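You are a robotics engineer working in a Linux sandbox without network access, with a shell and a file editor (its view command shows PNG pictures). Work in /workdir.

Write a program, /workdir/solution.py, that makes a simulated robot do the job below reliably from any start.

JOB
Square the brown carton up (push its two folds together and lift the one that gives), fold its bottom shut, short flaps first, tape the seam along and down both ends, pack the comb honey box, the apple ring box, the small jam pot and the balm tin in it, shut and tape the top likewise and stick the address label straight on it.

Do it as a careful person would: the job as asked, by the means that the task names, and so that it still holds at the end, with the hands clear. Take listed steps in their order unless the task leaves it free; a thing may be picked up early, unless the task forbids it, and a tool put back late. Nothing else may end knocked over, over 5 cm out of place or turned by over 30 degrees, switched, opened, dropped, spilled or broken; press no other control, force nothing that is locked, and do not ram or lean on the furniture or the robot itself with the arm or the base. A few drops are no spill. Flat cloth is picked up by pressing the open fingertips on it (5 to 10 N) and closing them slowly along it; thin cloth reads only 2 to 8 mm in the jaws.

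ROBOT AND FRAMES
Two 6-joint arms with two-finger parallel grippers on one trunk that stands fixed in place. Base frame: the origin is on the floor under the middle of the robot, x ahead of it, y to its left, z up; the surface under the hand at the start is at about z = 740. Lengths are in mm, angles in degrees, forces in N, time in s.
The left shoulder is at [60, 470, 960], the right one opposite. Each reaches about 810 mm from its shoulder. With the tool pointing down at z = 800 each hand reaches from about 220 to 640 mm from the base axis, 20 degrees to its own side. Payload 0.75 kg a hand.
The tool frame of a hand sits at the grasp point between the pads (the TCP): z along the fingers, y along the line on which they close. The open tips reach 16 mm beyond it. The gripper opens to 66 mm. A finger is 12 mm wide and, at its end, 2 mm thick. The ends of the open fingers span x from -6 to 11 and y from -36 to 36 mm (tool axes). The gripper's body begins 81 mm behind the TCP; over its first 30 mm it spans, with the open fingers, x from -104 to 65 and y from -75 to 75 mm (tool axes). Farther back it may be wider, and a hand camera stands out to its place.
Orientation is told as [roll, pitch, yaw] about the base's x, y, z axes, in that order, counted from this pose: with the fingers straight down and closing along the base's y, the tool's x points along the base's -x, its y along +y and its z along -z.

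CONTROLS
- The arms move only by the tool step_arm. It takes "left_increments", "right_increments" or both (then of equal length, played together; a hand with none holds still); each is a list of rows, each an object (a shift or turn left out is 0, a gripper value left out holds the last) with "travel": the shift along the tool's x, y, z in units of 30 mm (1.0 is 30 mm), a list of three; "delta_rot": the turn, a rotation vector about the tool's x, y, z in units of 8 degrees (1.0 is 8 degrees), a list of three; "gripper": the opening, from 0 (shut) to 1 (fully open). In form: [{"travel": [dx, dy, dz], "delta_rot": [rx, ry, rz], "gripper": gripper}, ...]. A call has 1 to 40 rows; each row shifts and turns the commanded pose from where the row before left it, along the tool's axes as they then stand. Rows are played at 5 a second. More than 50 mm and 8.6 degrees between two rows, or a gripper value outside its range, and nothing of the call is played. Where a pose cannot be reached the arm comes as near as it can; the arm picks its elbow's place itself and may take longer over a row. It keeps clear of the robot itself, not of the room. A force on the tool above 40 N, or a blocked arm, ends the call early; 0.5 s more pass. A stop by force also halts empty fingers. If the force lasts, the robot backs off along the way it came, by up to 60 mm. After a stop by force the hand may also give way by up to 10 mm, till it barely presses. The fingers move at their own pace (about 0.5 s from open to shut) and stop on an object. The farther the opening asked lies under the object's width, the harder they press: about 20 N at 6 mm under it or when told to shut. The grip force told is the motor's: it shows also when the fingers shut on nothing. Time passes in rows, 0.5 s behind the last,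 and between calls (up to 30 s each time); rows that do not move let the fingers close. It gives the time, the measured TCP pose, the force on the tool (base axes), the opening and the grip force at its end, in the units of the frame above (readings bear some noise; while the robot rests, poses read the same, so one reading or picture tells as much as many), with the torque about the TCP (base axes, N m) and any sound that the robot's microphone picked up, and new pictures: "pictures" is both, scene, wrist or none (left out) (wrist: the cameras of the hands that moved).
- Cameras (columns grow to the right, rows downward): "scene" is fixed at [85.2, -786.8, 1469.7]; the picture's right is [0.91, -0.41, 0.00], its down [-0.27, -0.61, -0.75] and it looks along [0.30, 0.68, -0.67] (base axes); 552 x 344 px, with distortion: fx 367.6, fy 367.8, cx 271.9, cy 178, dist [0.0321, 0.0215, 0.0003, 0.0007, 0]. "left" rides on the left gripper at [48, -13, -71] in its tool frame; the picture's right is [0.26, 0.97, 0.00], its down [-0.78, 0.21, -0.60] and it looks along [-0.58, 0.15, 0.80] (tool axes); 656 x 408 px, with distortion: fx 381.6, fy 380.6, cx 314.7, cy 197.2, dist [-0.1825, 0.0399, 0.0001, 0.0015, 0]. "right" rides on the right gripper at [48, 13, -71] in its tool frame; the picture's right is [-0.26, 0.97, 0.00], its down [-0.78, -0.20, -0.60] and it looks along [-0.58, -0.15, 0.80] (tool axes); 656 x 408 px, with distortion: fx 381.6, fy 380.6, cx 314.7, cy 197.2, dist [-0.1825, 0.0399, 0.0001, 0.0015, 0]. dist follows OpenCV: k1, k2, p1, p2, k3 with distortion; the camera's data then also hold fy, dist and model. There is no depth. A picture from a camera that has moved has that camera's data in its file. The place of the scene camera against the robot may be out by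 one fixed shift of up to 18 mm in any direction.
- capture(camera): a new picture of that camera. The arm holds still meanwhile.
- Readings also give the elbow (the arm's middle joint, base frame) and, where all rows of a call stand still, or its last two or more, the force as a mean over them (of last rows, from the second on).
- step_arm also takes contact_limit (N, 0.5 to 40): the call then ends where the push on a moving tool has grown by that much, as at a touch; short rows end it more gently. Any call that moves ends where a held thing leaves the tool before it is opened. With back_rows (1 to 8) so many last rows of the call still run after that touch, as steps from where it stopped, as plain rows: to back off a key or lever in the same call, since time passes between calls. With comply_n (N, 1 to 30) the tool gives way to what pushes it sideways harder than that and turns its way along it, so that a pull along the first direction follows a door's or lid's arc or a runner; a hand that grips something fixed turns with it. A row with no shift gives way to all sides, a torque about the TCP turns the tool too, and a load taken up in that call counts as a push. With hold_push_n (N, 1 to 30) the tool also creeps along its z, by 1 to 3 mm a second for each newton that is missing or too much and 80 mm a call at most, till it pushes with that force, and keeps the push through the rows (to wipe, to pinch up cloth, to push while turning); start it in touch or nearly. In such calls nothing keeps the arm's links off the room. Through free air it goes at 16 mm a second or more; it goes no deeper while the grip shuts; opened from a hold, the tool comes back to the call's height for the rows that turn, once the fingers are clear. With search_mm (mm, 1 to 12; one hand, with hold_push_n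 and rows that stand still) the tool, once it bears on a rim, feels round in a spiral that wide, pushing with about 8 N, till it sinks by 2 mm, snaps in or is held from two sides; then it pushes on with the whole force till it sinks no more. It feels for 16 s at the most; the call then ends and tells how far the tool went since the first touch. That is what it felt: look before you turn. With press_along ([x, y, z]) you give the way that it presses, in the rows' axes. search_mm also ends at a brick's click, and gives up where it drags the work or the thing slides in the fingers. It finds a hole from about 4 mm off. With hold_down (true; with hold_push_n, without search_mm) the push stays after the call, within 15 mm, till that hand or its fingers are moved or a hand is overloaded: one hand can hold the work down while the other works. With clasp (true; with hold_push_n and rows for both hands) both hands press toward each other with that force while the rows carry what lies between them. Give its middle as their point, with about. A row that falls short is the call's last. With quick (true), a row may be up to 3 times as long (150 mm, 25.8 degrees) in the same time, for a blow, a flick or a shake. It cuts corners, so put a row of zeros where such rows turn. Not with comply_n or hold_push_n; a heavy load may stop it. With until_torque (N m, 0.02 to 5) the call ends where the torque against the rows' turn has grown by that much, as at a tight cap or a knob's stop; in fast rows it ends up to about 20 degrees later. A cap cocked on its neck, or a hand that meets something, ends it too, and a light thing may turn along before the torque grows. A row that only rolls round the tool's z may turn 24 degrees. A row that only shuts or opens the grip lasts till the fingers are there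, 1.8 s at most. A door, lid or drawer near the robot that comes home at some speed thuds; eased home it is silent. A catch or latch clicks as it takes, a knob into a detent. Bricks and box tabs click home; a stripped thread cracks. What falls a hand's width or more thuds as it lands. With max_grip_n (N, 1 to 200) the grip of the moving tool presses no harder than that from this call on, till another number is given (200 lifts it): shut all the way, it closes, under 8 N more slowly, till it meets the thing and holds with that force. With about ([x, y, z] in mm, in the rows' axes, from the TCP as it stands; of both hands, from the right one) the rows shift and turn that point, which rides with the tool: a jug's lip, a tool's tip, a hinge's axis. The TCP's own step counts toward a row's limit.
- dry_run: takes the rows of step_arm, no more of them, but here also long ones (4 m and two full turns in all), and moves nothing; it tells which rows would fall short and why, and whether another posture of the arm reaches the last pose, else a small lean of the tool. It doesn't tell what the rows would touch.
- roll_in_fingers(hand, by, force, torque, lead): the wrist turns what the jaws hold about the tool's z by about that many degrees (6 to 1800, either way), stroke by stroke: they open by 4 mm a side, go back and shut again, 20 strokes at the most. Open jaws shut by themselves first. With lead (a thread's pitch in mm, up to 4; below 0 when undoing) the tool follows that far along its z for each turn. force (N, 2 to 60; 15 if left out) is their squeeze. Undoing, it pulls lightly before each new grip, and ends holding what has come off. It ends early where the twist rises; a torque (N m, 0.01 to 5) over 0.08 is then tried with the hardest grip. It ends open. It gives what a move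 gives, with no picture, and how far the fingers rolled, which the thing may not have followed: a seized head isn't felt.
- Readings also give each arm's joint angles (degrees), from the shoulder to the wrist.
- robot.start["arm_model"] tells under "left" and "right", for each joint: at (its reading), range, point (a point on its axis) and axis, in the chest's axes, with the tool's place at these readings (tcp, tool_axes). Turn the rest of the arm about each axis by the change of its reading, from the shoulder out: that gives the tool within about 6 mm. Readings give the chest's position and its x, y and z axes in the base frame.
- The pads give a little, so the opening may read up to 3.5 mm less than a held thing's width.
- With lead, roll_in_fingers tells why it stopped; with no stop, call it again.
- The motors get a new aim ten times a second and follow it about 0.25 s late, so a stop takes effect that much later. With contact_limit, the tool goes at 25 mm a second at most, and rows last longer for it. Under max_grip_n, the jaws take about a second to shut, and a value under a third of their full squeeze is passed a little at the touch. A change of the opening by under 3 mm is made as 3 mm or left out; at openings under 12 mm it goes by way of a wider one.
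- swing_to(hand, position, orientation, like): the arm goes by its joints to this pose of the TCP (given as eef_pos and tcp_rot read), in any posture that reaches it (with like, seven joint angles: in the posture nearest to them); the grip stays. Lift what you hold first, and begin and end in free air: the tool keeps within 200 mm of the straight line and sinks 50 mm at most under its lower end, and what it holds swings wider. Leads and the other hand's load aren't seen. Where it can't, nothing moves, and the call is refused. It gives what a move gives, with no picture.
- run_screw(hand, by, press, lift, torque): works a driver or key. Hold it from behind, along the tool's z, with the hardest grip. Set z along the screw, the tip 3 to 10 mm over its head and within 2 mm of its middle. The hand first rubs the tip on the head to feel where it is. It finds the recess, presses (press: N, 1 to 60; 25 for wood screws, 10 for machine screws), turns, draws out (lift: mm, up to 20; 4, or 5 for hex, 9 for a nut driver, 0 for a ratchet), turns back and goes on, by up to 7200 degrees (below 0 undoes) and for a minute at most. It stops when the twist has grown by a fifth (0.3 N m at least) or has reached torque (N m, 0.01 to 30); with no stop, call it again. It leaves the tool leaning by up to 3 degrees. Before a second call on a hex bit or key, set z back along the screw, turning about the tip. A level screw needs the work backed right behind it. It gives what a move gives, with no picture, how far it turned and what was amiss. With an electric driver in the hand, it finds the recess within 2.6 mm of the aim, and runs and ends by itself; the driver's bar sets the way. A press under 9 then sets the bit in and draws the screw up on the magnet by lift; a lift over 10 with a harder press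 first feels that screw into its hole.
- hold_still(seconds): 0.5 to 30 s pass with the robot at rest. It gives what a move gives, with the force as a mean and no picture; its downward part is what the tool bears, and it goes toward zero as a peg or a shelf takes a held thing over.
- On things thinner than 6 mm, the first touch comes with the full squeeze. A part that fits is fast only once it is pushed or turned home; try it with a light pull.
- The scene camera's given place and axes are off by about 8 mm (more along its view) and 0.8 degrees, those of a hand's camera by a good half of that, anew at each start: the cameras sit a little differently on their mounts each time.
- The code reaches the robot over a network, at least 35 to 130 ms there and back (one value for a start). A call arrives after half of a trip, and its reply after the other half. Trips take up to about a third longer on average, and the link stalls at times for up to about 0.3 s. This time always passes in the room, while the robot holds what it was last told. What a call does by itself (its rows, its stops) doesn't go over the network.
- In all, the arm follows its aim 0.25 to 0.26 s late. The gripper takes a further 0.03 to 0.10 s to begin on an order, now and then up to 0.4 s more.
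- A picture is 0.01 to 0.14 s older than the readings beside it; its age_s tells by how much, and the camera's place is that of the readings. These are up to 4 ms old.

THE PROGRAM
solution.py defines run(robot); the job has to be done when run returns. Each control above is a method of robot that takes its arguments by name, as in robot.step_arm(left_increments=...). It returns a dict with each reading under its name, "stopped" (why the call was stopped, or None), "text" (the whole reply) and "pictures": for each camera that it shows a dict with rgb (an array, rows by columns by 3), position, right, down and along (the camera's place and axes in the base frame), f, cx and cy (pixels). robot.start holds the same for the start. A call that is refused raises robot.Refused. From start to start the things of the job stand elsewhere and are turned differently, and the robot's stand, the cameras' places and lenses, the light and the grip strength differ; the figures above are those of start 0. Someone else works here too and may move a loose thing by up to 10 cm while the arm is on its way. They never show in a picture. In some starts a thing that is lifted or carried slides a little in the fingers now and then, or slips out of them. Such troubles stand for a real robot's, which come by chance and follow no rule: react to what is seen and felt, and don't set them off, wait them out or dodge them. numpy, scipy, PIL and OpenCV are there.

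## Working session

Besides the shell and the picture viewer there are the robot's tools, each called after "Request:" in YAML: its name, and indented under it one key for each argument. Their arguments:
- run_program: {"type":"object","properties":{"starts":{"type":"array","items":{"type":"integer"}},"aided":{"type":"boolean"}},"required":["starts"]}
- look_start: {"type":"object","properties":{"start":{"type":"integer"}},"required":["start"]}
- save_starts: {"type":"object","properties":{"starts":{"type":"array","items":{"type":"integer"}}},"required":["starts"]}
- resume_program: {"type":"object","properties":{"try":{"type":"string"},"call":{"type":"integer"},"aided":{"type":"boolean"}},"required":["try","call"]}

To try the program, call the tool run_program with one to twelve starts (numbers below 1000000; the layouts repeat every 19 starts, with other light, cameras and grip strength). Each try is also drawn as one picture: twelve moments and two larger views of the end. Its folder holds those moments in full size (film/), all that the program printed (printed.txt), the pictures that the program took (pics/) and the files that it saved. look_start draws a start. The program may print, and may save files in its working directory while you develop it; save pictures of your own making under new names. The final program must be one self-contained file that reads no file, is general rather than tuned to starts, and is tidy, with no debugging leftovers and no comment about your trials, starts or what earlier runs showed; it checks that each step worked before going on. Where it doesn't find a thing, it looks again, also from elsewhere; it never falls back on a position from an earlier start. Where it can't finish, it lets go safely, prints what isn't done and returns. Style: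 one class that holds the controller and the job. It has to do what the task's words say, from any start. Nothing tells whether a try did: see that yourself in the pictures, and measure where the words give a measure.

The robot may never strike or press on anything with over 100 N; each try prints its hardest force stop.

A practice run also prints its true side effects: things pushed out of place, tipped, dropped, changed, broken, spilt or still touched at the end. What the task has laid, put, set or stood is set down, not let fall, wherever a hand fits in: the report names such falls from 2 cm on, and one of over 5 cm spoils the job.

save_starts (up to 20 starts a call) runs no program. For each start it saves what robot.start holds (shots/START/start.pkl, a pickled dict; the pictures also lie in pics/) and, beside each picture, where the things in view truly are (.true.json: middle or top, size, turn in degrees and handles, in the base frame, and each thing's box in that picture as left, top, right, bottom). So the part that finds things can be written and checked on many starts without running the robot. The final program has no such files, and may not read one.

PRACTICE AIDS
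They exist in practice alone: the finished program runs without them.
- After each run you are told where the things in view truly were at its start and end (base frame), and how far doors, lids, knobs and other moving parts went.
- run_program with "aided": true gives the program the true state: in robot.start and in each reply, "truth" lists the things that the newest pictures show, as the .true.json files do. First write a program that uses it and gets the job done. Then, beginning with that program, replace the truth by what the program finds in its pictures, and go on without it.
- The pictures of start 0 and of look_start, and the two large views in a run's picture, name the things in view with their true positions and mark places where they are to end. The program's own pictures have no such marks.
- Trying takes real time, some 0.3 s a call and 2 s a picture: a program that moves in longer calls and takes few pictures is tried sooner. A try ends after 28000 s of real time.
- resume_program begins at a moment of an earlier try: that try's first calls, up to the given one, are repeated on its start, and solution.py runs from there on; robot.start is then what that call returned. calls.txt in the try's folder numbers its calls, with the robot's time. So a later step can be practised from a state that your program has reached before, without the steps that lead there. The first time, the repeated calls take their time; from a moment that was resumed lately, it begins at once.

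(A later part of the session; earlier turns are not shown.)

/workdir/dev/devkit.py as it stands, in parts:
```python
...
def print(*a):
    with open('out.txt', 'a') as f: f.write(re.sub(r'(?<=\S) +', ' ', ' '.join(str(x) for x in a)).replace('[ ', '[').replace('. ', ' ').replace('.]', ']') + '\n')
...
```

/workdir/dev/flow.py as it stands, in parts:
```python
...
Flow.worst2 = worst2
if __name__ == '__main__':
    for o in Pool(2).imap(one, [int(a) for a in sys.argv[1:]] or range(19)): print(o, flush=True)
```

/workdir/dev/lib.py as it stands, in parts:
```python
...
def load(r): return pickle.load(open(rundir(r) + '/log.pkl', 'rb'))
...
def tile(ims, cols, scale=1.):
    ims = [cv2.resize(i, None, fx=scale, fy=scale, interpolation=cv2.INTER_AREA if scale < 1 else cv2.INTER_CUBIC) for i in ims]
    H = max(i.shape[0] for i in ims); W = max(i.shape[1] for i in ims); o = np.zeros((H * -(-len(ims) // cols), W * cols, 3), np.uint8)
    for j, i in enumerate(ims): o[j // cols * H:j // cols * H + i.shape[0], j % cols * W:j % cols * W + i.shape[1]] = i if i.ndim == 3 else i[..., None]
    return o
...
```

View /workdir/v/w1.png

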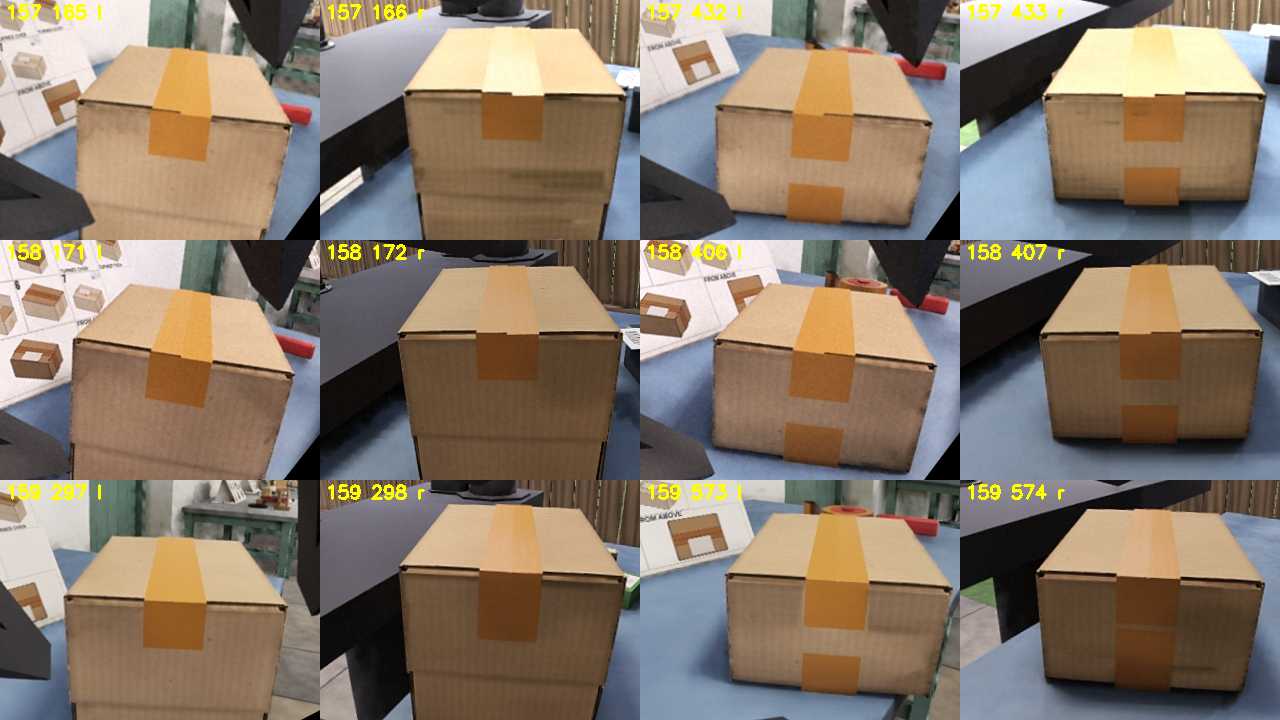

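View /workdir/v/w2.png

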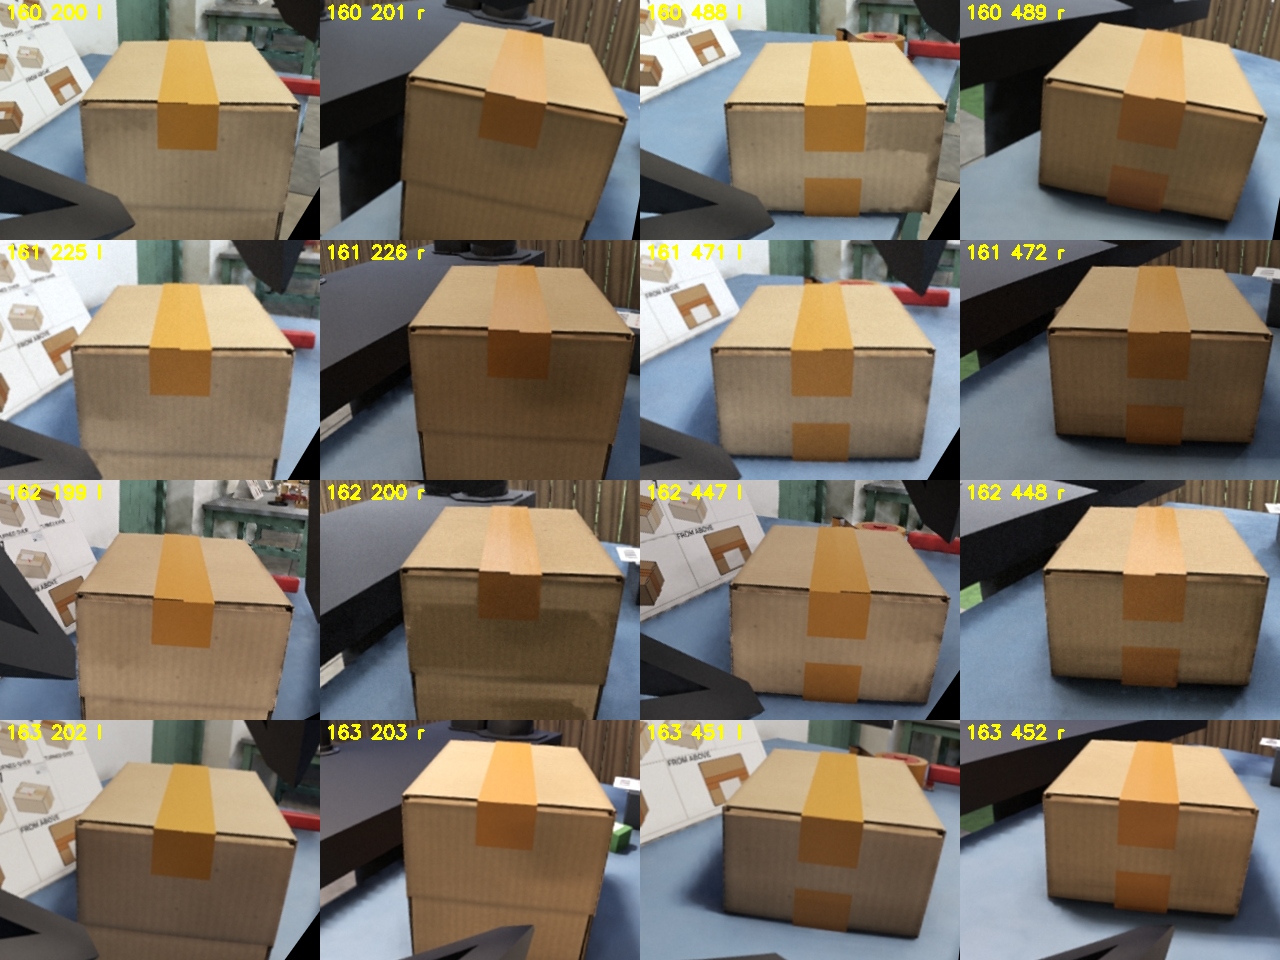

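View /workdir/v/w3.png

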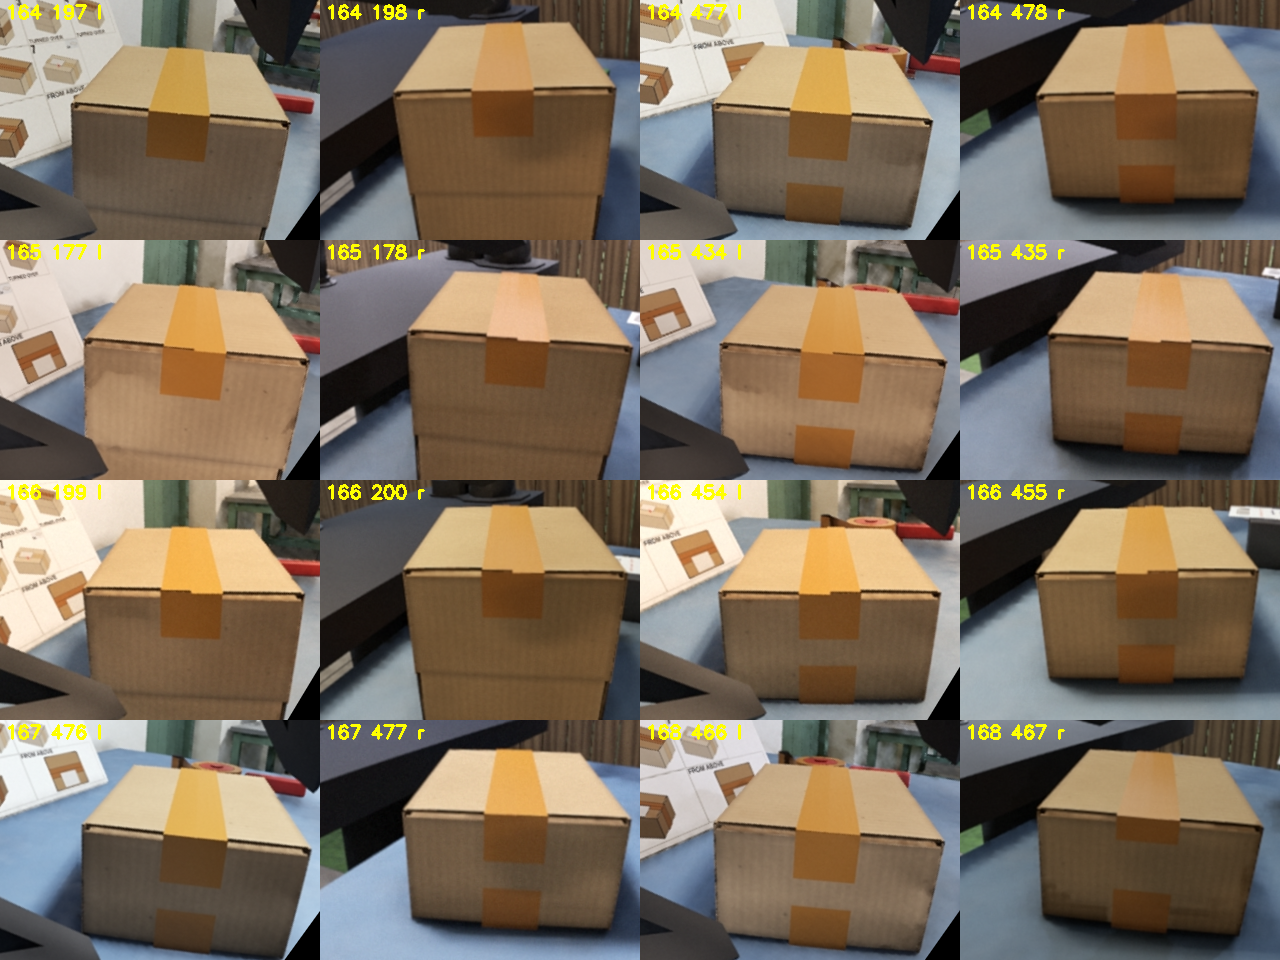

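```bash
cd /workdir/dev; cat > t103.py <<'EOF'
from lib import *
import os, json
def pics(d): return sorted((int(f[:-4].split('_')[0]), f[:-4].split('_')[1]) for f in os.listdir(d + '/pics') if f.endswith('png'))
def im(d, n, c, size=(320, 200), turn_up=True):
    a = cv2.imread(f'{d}/pics/{n:03d}_{c}.png')[..., ::-1]; j = json.load(open(f'{d}/pics/{n:03d}_{c}.json'))
    if c != 'scene' and turn_up:
        M = cv2.getRotationMatrix2D((315, 170), np.degrees(np.arctan2(j['right'][2], -j['down'][2])), .75); M[:, 2] += (size[0] / 2 - 315, size[1] / 2 - 170); a = cv2.warpAffine(np.ascontiguousarray(a), M, size)
    else: a = cv2.resize(np.ascontiguousarray(a), size)
    cv2.putText(a, f'{d[-3:]} {n} {c[0]}', (5, 18), 0, .6, (255, 255, 0), 2); return a
if __name__ == '__main__':
    for d in sorted(glob.glob('/workdir/runs/087_start*')):
        P = pics(d); G = {}
        for n, c in P: G.setdefault(n, []).append(c[0])
        print(d[-3:], ' '.join(f'{n}{"".join(c)}' for n, c in G.items() if n > 20))
EOF
python3 t103.py
```

```text
157 23lrs 46l 48r 49s 65l 66rs 68l 69rs 72l 73r 75s 82l 84r 85s 112l 113r 114s 115r 117r 124l 125s 161l 162r 164s 165l 166r 169l 171r 172s 188l 189r 191s 199l 201rs 204l 205r 206s 209l 214l 226r 228r 245l 250l 262r 267r 282l 287l 299r 304r 319l 323l 336r 341r 354l 355r 356s 362l 363r 364s 385l 386r 387s 388r 390r 397l 398s 429l 430r 431s 432l 433r 435l 438ls 459l 460r 461s
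158 23lrs 48l 50r 51s 67l 68rs 70l 71rs 75l 76r 78s 85l 87r 88s 115l 116r 117s 118r 120r 130l 131s 167l 169r 170s 171l 172r 175l 177r 178s 190l 191r 192s 200l 202rs 205l 206r 207s 210r 215r 226r 231r 248l 254l 266r 270r 283r 287r 300r 305r 315r 317r 328l 329r 330s 336l 337r 338s 359l 360r 361s 362r 364r 371l 372s 403l 404r 405s 406l 407r 409l 412ls 431l 432r 433s
159 22r 34r 38lrs 61l 63r 64s 68lrs 92l 94r 95s 98lrs 118l 119r 121s 135l 136rs 138l 139rs 142l 143r 144s 151l 152r 153s 177l 178r 179s 180r 182r 192l 193s 208l 209s 225l 226s 241l 242s 258l 259s 294l 295r 296s 297l 298r 301l 302r 303s 314l 315r 317s 325l 326rs 329l 330r 331s 334l 338l 349r 351r 365l 370l 382r 387r 389l 390l 393r 395r 405l 408r 413r 428l 433l 445r 450r 462l 467l 479r 484r 494l 495r 496s 502l 503r 504s 524l 525r 526s 527r 529r 537l 538s 570l 571r 572s 573l 574r 576r 586r 588l 590ls 607l 608r 609s
160 22r 35r 39lrs 65l 66r 68s 83l 85rs 87l 88rs 92l 93r 95s 102l 103r 104s 127l 128r 129s 130r 132r 143r 144r 146r 147r 148r 151r 160l 161s 196l 198r 199s 200l 201r 204l 205r 207s 221l 222r 223s 231l 232rs 234l 235rs 238l 239r 240s 243l 247l 255l 259l 262l 273r 276r 293l 298l 310r 315r 328l 331l 343r 347r 364l 366l 377r 382r 390l 393r 398r 408l 410r 411s 417l 418r 419s 439l 441r 442s 443r 445r 452l 453s 485l 486r 487s 488l 489r 491r 493r 495r 503r 505l 507ls 528l 529r 530s
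161 23lrs 52l 53r 55s 59lrs 85l 87r 88s 92lrs 118l 119r 121s 135l 137rs 140l 141r 142s 149l 150r 151s 173l 174r 175s 176r 178r 186l 187s 222l 223r 224s 225l 226r 229l 230r 232s 246l 247r 248s 256l 257rs 260l 261r 262s 265l 270l 282r 285r 298r 303r 318l 323l 335r 340r 354l 359l 371r 376r 387l 388r 389s 395l 396r 397s 417l 419r 420s 421r 423r 432l 433s 468l 469r 470s 471l 472r 474l 477ls 499l 500r 501s
162 22r 34r 52l 53r 55s 59lrs 84l 85r 86s 100l 102rs 104l 105rs 109l 110r 111s 118l 119r 120s 142l 144r 145s 146r 148r 158l 159s 195l 197r 198s 199l 200r 203l 204r 206s 220l 221r 222s 230l 231rs 234l 235r 236s 239l 244l 256r 261r 276l 280l 292r 297r 310r 315r 332l 337l 349r 354r 365l 366r 367s 373l 374r 375s 396l 397r 398s 399r 401r 410l 411s 444l 445r 446s 447l 448r 450r 461r 463l 467ls 489l 490r 491s
163 22r 34r 52l 53r 54s 58lrs 83l 84r 85s 99l 101rs 103l 104rs 108l 109r 110s 117l 118r 119s 145l 146r 147s 148r 150r 160l 161s 198l 200r 201s 202l 203r 206l 207r 209s 221l 222r 223s 231l 232rs 235l 236r 237s 240r 244r 261l 266l 278r 283r 296l 301l 313r 317r 334l 339l 351r 356r 370l 371r 372s 378l 379r 380s 400l 402r 403s 404r 406r 415l 416s 448l 449r 450s 451l 452r 454r 464r 466l 468ls 490l 491r 492s
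164 23r 35r 52l 53r 55s 59lrs 82l 83r 85s 99l 101rs 103l 104rs 107l 108r 109s 116l 117r 118s 144l 145r 146s 147r 149r 159l 160s 194l 195r 196s 197l 198r 201l 202r 204s 218l 219r 220s 228l 229rs 232l 233r 234s 237r 241r 257l 262l 274r 279r 293l 298l 310r 314r 316l 317l 321l 326l 337r 343r 360l 365l 376r 380r 394l 395r 396s 402l 403r 404s 427l 429r 430s 431r 433r 441l 442s 474l 475r 476s 477l 478r 480r 491r 493l 495ls 513l 515r 516s
165 22r 34r 38lrs 59l 61r 62s 77l 79rs 81l 82rs 86l 87r 89s 96l 97r 98s 121l 122r 124s 125r 127r 137l 139s 174l 175r 176s 177l 178r 181l 183r 184s 198l 199r 200s 208l 210rs 213l 214r 215s 218l 223l 235r 239r 254l 257l 269r 273r 286l 292l 303r 308r 324l 326l 337r 343r 354l 355r 356s 362l 363r 364s 385l 386r 387s 388r 390r 398l 399s 431l 432r 433s 434l 435r 437r 446r 448l 451ls 471l 472r 473s
166 22r 34r 54l 55r 57s 61lrs 83l 84r 86s 100l 102rs 104l 105rs 109l 110r 111s 118l 119r 120s 144l 146r 147s 148r 150r 159l 160s 195l 197r 198s 199l 200r 203l 204r 206s 219l 220r 221s 229l 230rs 233l 234r 235s 238r 243r 258l 262l 264l 267l 271l 282r 288r 301l 303l 314r 319r 335l 341l 352r 356r 370l 371r 372s 378l 379r 380s 400l 402r 403s 404r 406r 415l 416s 451l 452r 453s 454l 455r 457r 466r 468l 471ls 493l 494r 495s
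167 42l 44r 45s 49lrs 76l 77r 79s 83lrs 107l 108r 110s 124l 126rs 128l 129rs 133l 134r 135s 139l 140rs 142l 143rs 146l 147r 148s 155l 156r 157s 182l 183r 184s 185r 187r 196l 197s 232l 233r 234s 235l 236r 239l 240r 241s 254l 255r 256s 264l 265rs 268l 269r 270s 273r 278r 294l 299l 311r 316r 332l 335l 347r 351r 366l 370l 381r 383r 395l 396r 397s 403l 404r 405s 428l 430r 431s 432r 434r 441l 442s 473l 474r 475s 476l 477r 479l 482ls 503l 504r 505s
168 40l 41r 43s 47lrs 67l 68r 70s 85l 86rs 88l 89rs 93l 94r 95s 102l 103r 104s 130l 131r 132s 133r 135r 144l 145s 161l 163s 196l 197r 199s 200l 201r 204l 205r 207s 220l 221r 222s 230l 231rs 234l 235r 236s 255r 257l 260r 265r 278l 280l 283l 289l 300r 305r 319l 324l 336r 341r 355l 358l 370r 375r 387l 388r 389s 395l 396r 397s 417l 419r 420s 421r 423r 430l 431s 463l 464r 465s 466l 467r 468r 470r 479l 480s 513l 514r 515s 516l 517r 519l 522ls 543l 545r 546s
```

```bash
cd /workdir; cat src/k_pack.py | sed -n '/def has/,$p'
```

```text
    def has(self, hand, name):
        return abs(self.opening(hand) + 1.5 - GOODS[name][1]) < 5

    def keeps(self, hand, name):
        """False if a thing has slipped out of the hand. It is then looked for where it may have fallen."""
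        if self.opening(hand) > 15:
            return True
        self.load[hand], self.in_hand = [], None
        self.grip(hand, OPEN, max_grip_n=200)
        if name in GOODS:
            self.search(name)
        else:
            self.insist(self.recover_gun)
        return False

    def set_down(self, hand, name, place, style):
        self.travel(hand, *self.good_grasp(name, place, style, 80, 0))
        if not self.keeps(hand, name):
            return
        self.move(**{hand: self.good_grasp(name, place, style, 20, 0)})
        self.move(**{hand: self.good_grasp(name, place, style, -2, 0)}, speed=35, rest=1)
        self.grip(hand, OPEN, max_grip_n=200)
        self.load[hand] = []
        self.note(name, place)
        self.shift(hand, 80 * Z, speed=90)

    def carry(self, name, plan):
        room, hand, place, style = plan
        if room < -2:
            raise RuntimeError(f'there is no room to move the {name}')
        self.park(HANDS[hand == 'left'])
        if self.pick(hand, name, style):
            self.set_down(hand, name, place, style)

    def drag_good(self, name):
        """Slide a good that no hand can grip to a roomier place, with the finger ends pressed on its top."""
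        start = self.places[name]
        least = min(3, self.good_gap(name, start) - 1)
        ends = [start + turn(Z, heading) @ X * far for heading in range(0, 360, 30) for far in (35, 60, 90)]
        ends = [end for end in ends if end[0] > min(start[0], 290) and all(self.good_gap(name, place) > least for place in np.linspace(start, end, 6))]
        end = max(ends, key=lambda end: self.rated_grasps(name, end)[0][0] - np.linalg.norm(end - start) / 40, default=start)
        if ends and self.drag(name, vec(*start[:2], TABLE + GOODS[name][2]), end - start, tilts=(0, 12, -12, 24, -24, 36, -36)):
            self.note(name, end)

    def relay(self, name):
        """Bring a good within the right hand's reach, after putting aside the goods that are in the way."""
        plan = self.plan_relay(name)
        if plan[0] < 1:
            self.drag_good(name)
            plan = self.plan_relay(name)
        for other in [other for other in GOODS if other in self.places and other != name]:
            if plan[0] < 3:
                solids = self.things.pop(other)
                better = self.plan_relay(name)
                self.things[other] = solids
                if better[0] > plan[0] + 1:
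                    self.carry(other, self.plan_aside(other))
                    plan = self.plan_relay(name)
        self.carry(name, plan)

    def stow(self, name, end, lean):
        """Lower the held good at one end of the carton, leaning so that it comes to lie by a long wall. False if it is lost on the way."""
        _, width, height = GOODS[name]
        axes, side = turn(X, lean) @ frame(-Z, x=end * X), np.sign(lean)
        floor = -96 + width / 2 * sin(abs(lean)) + (max(9, height - 22) + 17) * cos(lean)

        def at(aside, up, opening=None):
            return self.deck(vec(42 * end, 83 * sin(lean) + side * aside, up), axes, opening)

        self.travel('right', *at(8, 150))
        if not self.keeps('right', name):
            return False
        self.move(right=at(8, 75), rest=1)
        self.settle('right')
        self.move(right=[at(8, 28), at(-5, 14), at(-5, -20), at(3, floor + 12)], speed=50)
        self.move(right=at(5, floor - 1), speed=25, rest=1)
        self.grip('right', min(OPEN, width + 12), max_grip_n=200)
        self.load['right'] = []
        self.move(right=[at(-6, floor + 25), at(-3, 14), at(5, 28), at(5, 130)], speed=60)
        del self.places[name]
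        return True

    def pack_good(self, name, end, lean):
        """True once the good is in the carton."""
        if self.stowing_grasp(name, self.places[name])[0] < 3:
            self.relay(name)
        self.park('left')
        room, style = self.stowing_grasp(name, self.places[name])
        return room > -2 and self.pick('right', name, style) and self.stow(name, end, lean)

    def pack_goods(self):
        for name, end, lean in zip(GOODS, (-1, 1, -1, 1), (25, 25, -15, -15)):
            self.insist(self.pack_good, name, end, lean)
        self.locate(*HANDS)
```

```bash
cd /workdir; ls; ls dev | head -150; ls -d try* tries* runs* 2>/dev/null | tail; cat dev/t103.py
```

```text
dev
pics
runs
shots
solution.py
src
src_072
src_078
src_081
src_082
src_087
start0
v
ba.pkl
base.py
cam.py
core.py
core_old.py
devkit.py
e1.py
e10.py
e11.py
e12.py
e13.py
e14.py
e15.py
e16.py
e17.py
e18.py
e19.py
e2.py
e20.py
e21.py
e22.py
e23.py
e24.py
e25.py
e26.py
e27.py
e28.py
e29.py
e3.py
e30.py
e31.py
e32.py
e33.py
e34.py
e35.py
e36.py
e37.py
e38.py
e39.py
e4.py
e40.py
e41.py
e42.py
e43.py
e44.py
e45.py
e46.py
e47.py
e48.py
e49.py
e5.py
e50.py
e50t.py
e51.py
e52.py
e53.py
e54.py
e55.py
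e6.py
e7.py
e8.py
e9.py
ed.py
edge.py
fake.py
fit1.py
flow.py
flow_out.txt
lay.py
lg.py
lib.py
lv.py
memmon.sh
mk.py
mock.py
mon.py
mont.py
o.sh
p1.py
p2.py
p3.py
p4.py
p5.py
p6.py
p7.py
p80.py
p81.py
p82.py
pnp.pkl
probe1.py
rect.py
sv.py
t1.py
t10.py
t100.py
t101.py
t102.py
t103.py
t11.py
t12.py
t13.py
t14.py
t15.py
t16.py
t17.py
t18.py
t19.py
t2.py
t20.py
t21.py
t22.py
t23.py
t24.py
t25.py
t26.py
t27.py
t28.py
t29.py
t3.py
t30.py
t31.py
t32.py
t33.py
t34.py
t35.py
t36.py
t37.py
t38.py
t39.py
t4.py
t40.py
t41.py
t42.py
t43.py
t44.py
t45.py
t46.py
t47.py
t48.py
t49.py
t5.py
t50.py
t51.py
t52.py
t53.py
t54.py
t55.py
t56.py
t57.py
t58.py
runs
from lib import *
import os, json
def pics(d): return sorted((int(f[:-4].split('_')[0]), f[:-4].split('_')[1]) for f in os.listdir(d + '/pics') if f.endswith('png'))
def im(d, n, c, size=(320, 200), turn_up=True):
    a = cv2.imread(f'{d}/pics/{n:03d}_{c}.png')[..., ::-1]; j = json.load(open(f'{d}/pics/{n:03d}_{c}.json'))
    if c != 'scene' and turn_up:
        M = cv2.getRotationMatrix2D((315, 170), np.degrees(np.arctan2(j['right'][2], -j['down'][2])), .75); M[:, 2] += (size[0] / 2 - 315, size[1] / 2 - 170); a = cv2.warpAffine(np.ascontiguousarray(a), M, size)
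    else: a = cv2.resize(np.ascontiguousarray(a), size)
    cv2.putText(a, f'{d[-3:]} {n} {c[0]}', (5, 18), 0, .6, (255, 255, 0), 2); return a
if __name__ == '__main__':
    for d in sorted(glob.glob('/workdir/runs/087_start*')):
        P = pics(d); G = {}
        for n, c in P: G.setdefault(n, []).append(c[0])
        print(d[-3:], ' '.join(f'{n}{"".join(c)}' for n, c in G.items() if n > 20))
```

```bash
cd /workdir/dev; ls -d ../runs/087*; cat > t104.py <<'E'
from t103 import *
import sys
R={int(d.split('start')[-1].lstrip('_')):d for d in glob.glob('/workdir/runs/087_start*')}
L={157:(354,355),158:(328,329),159:(494,495),160:(408,410),161:(387,388),162:(365,366),163:(370,371),164:(394,395),165:(354,355),166:(370,371),167:(395,396),168:(387,388)}
ims=[]
for s in sorted(L):
    d=R[s]; P=dict()
    for n,c in pics(d): P.setdefault(n,[]).append(c)
    for n in L[s]:
        c=[x for x in P[n] if x!='scene'] or P[n]
        ims.append(im(d,n,c[0],size=(480,300),turn_up=False))
for k in range(2):
    t=tile(ims[12*k:12*k+12],4)
    cv2.imwrite(f'/workdir/v/pk{k}.png',np.ascontiguousarray(t[...,::-1]))
d=R[168]
t=tile([im(d,516,'left',size=(656,408)),im(d,517,'right',size=(656,408))],2)
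cv2.imwrite('/workdir/v/t168.png',np.ascontiguousarray(t[...,::-1]))
E
python3 t104.py
```

```text
../runs/087_start157
../runs/087_start158
../runs/087_start159
../runs/087_start160
../runs/087_start161
../runs/087_start162
../runs/087_start163
../runs/087_start164
../runs/087_start165
../runs/087_start166
../runs/087_start167
../runs/087_start168
```

View /workdir/v/pk0.png

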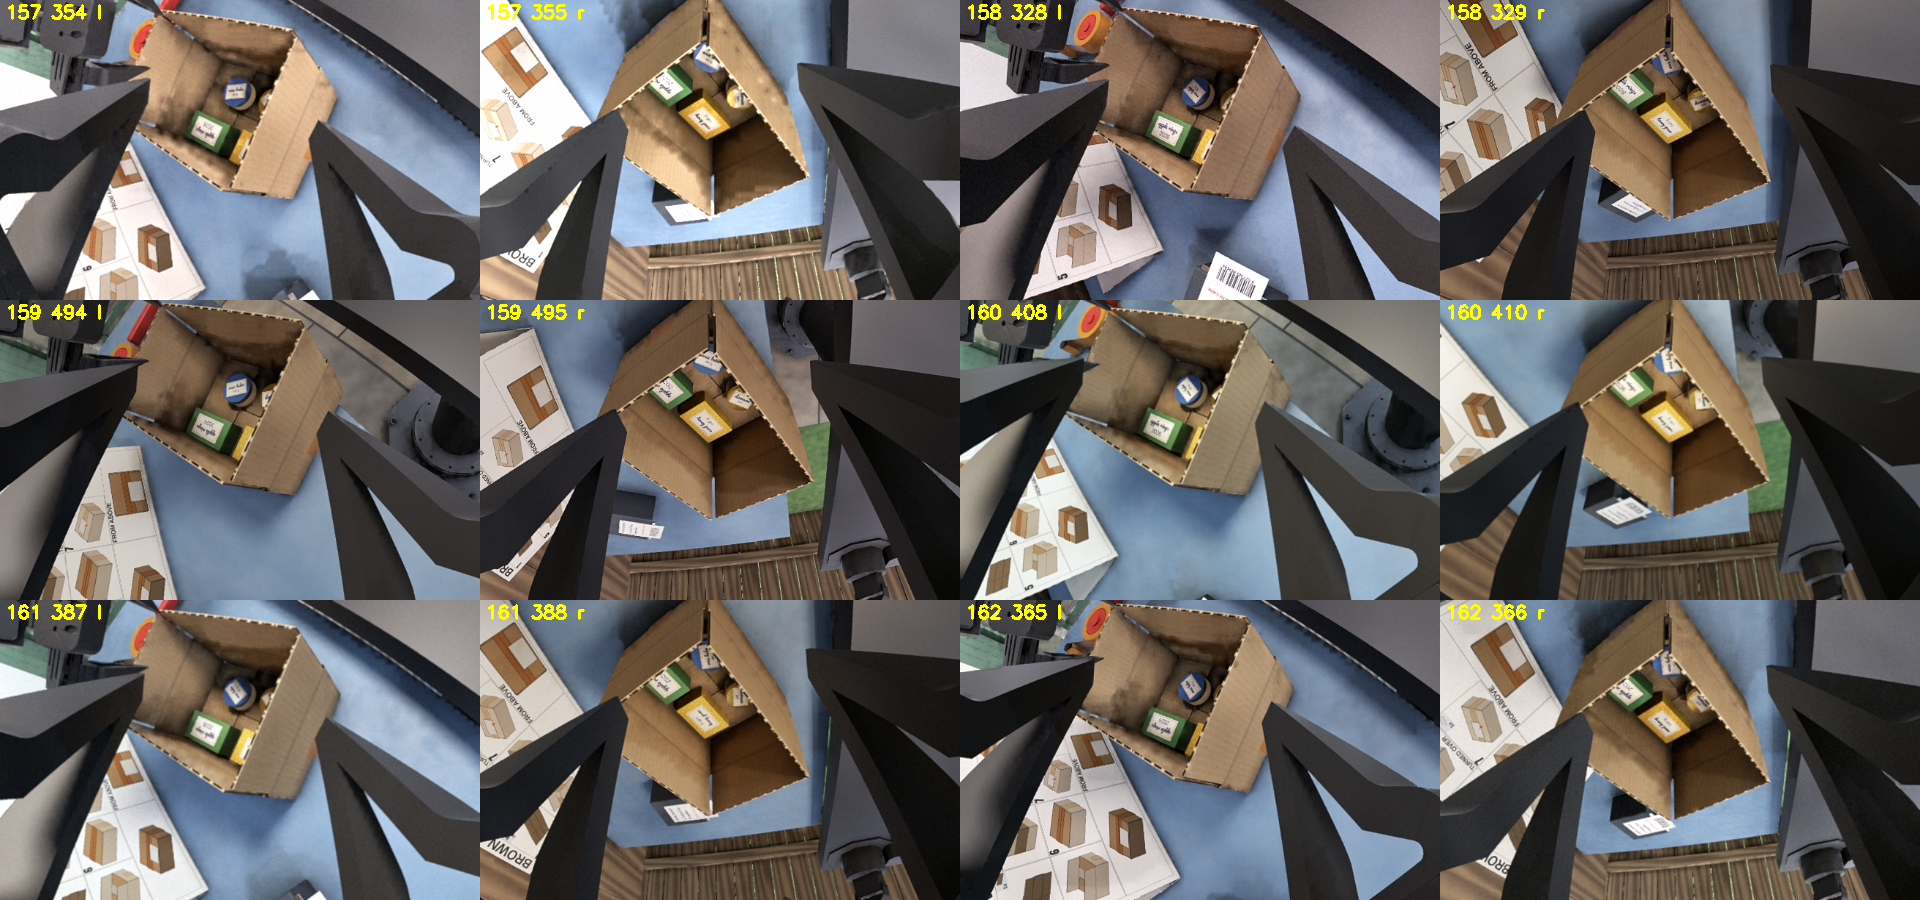

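View /workdir/v/pk1.png

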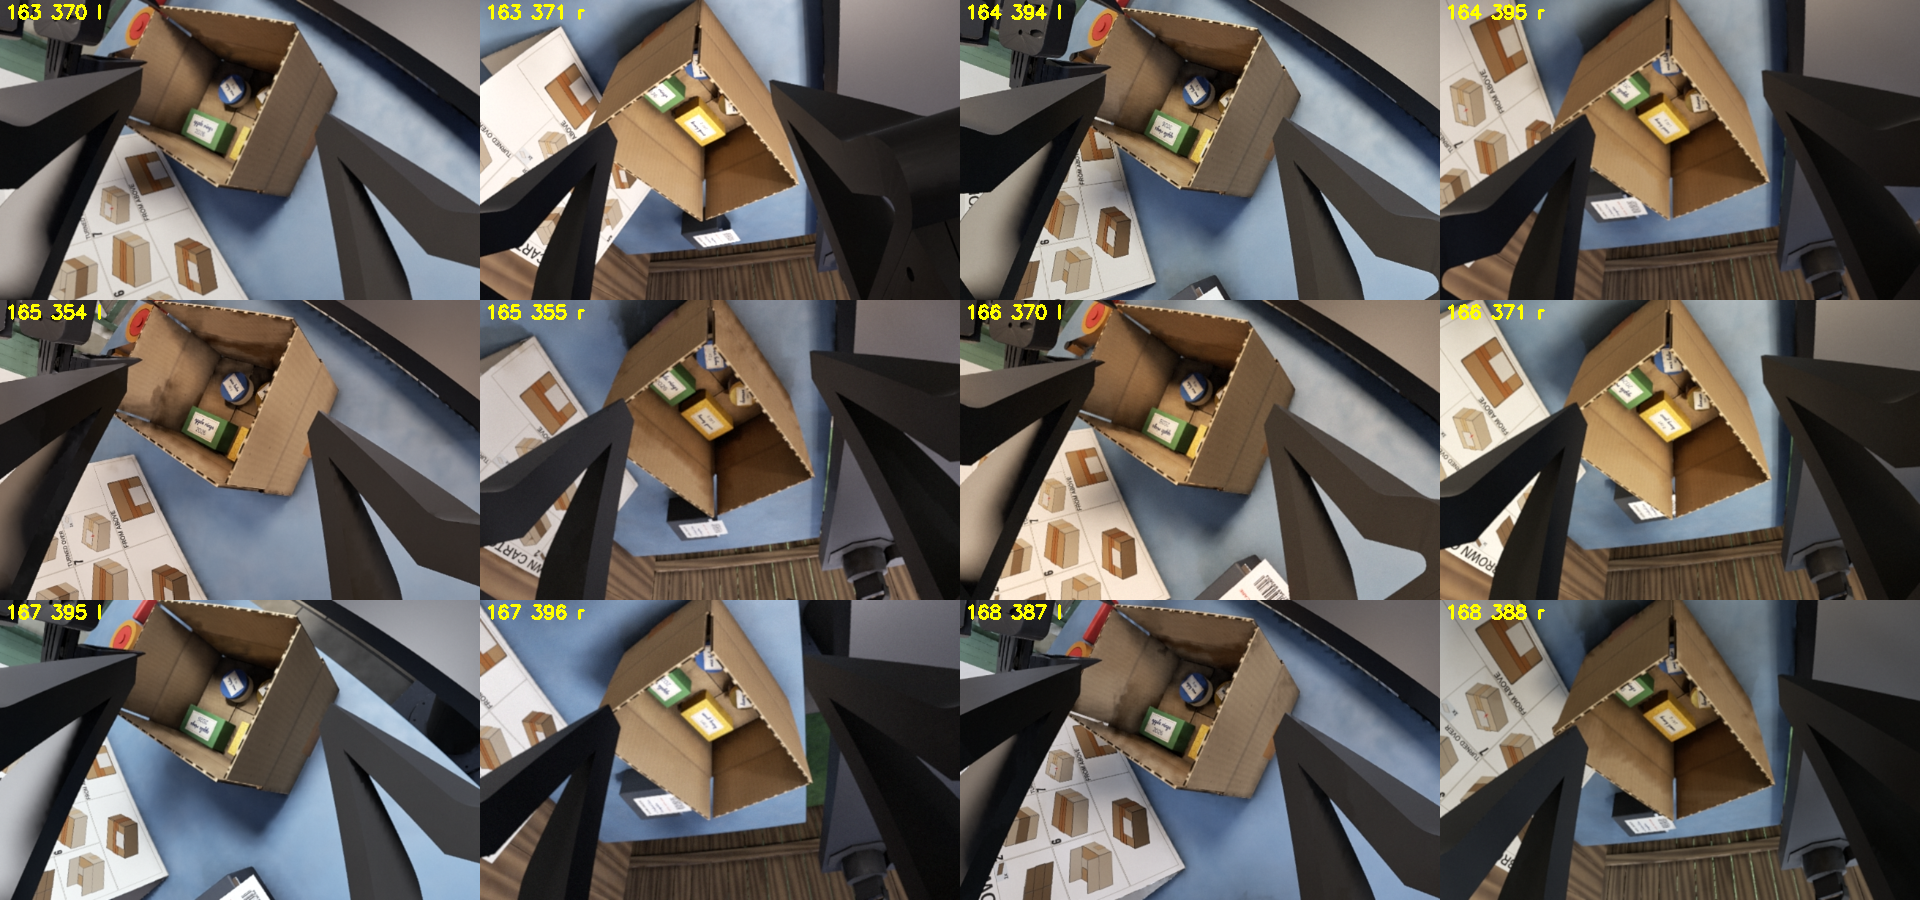

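View /workdir/v/t168.png

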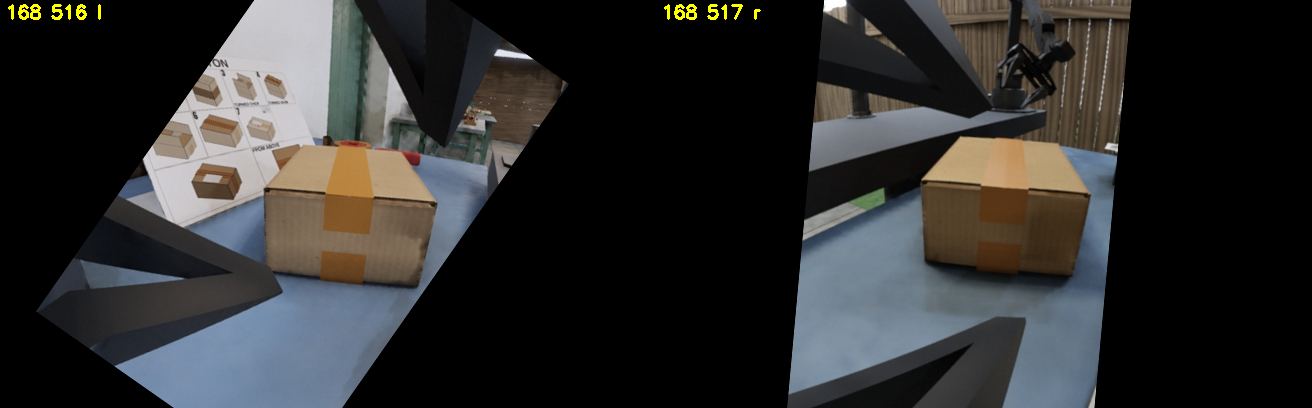

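```bash
cd /workdir/dev; cat > t105.py <<'E'
from t103 import *
R={int(d.split('start')[-1].lstrip('_')):d for d in glob.glob('/workdir/runs/087_start*')}
ims=[]
for s in sorted(R):
    d=R[s]; P=pics(d)
    for c in ('left','right'):
        n=[n for n,k in P if k==c][-1]
        ims.append(im(d,n,c,size=(480,300),turn_up=False))
for k in range(2):
    t=tile(ims[12*k:12*k+12],4)
    cv2.imwrite(f'/workdir/v/lb{k}.png',np.ascontiguousarray(t[...,::-1]))
d=R[160]
P=[(n,c) for n,c in pics(d) if 128<=n<=170]
print(P)
t=tile([im(d,n,c,size=(480,300),turn_up=False) for n,c in P[:16]],4)
cv2.imwrite('/workdir/v/g160.png',np.ascontiguousarray(t[...,::-1]))
E
python3 t105.py; ls ../runs/087_start160; sed -n 125,160p ../runs/087_start160/calls.txt
```

```text
[(128, 'right'), (129, 'scene'), (130, 'right'), (132, 'right'), (143, 'right'), (144, 'right'), (146, 'right'), (147, 'right'), (148, 'right'), (151, 'right'), (160, 'left'), (161, 'scene')]
calls.txt
film
film.png
pics
printed.txt
solution.py
125 365.3 s step_arm
126 367.3 s step_arm
127 369.1 s step_arm
128 371.5 s step_arm
129 380.2 s step_arm
130 381.2 s step_arm
131 383.7 s step_arm
132 383.8 s capture
133 387.8 s step_arm
134 389.0 s step_arm
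135 392.0 s step_arm
136 393.9 s step_arm
137 395.7 s step_arm
138 396.9 s step_arm
139 398.1 s step_arm
140 399.3 s step_arm
141 403.7 s step_arm
142 405.7 s step_arm
143 412.3 s step_arm
144 413.9 s step_arm
145 421.0 s step_arm
146 423.8 s step_arm
147 429.4 s step_arm
148 431.7 s step_arm
149 433.7 s step_arm
150 436.1 s step_arm
151 439.5 s step_arm
152 442.9 s step_arm
153 447.9 s step_arm
154 449.9 s step_arm
155 452.9 s step_arm
156 457.1 s step_arm
157 465.2 s step_arm
158 467.0 s step_arm
159 468.2 s step_arm
160 470.2 s step_arm
```

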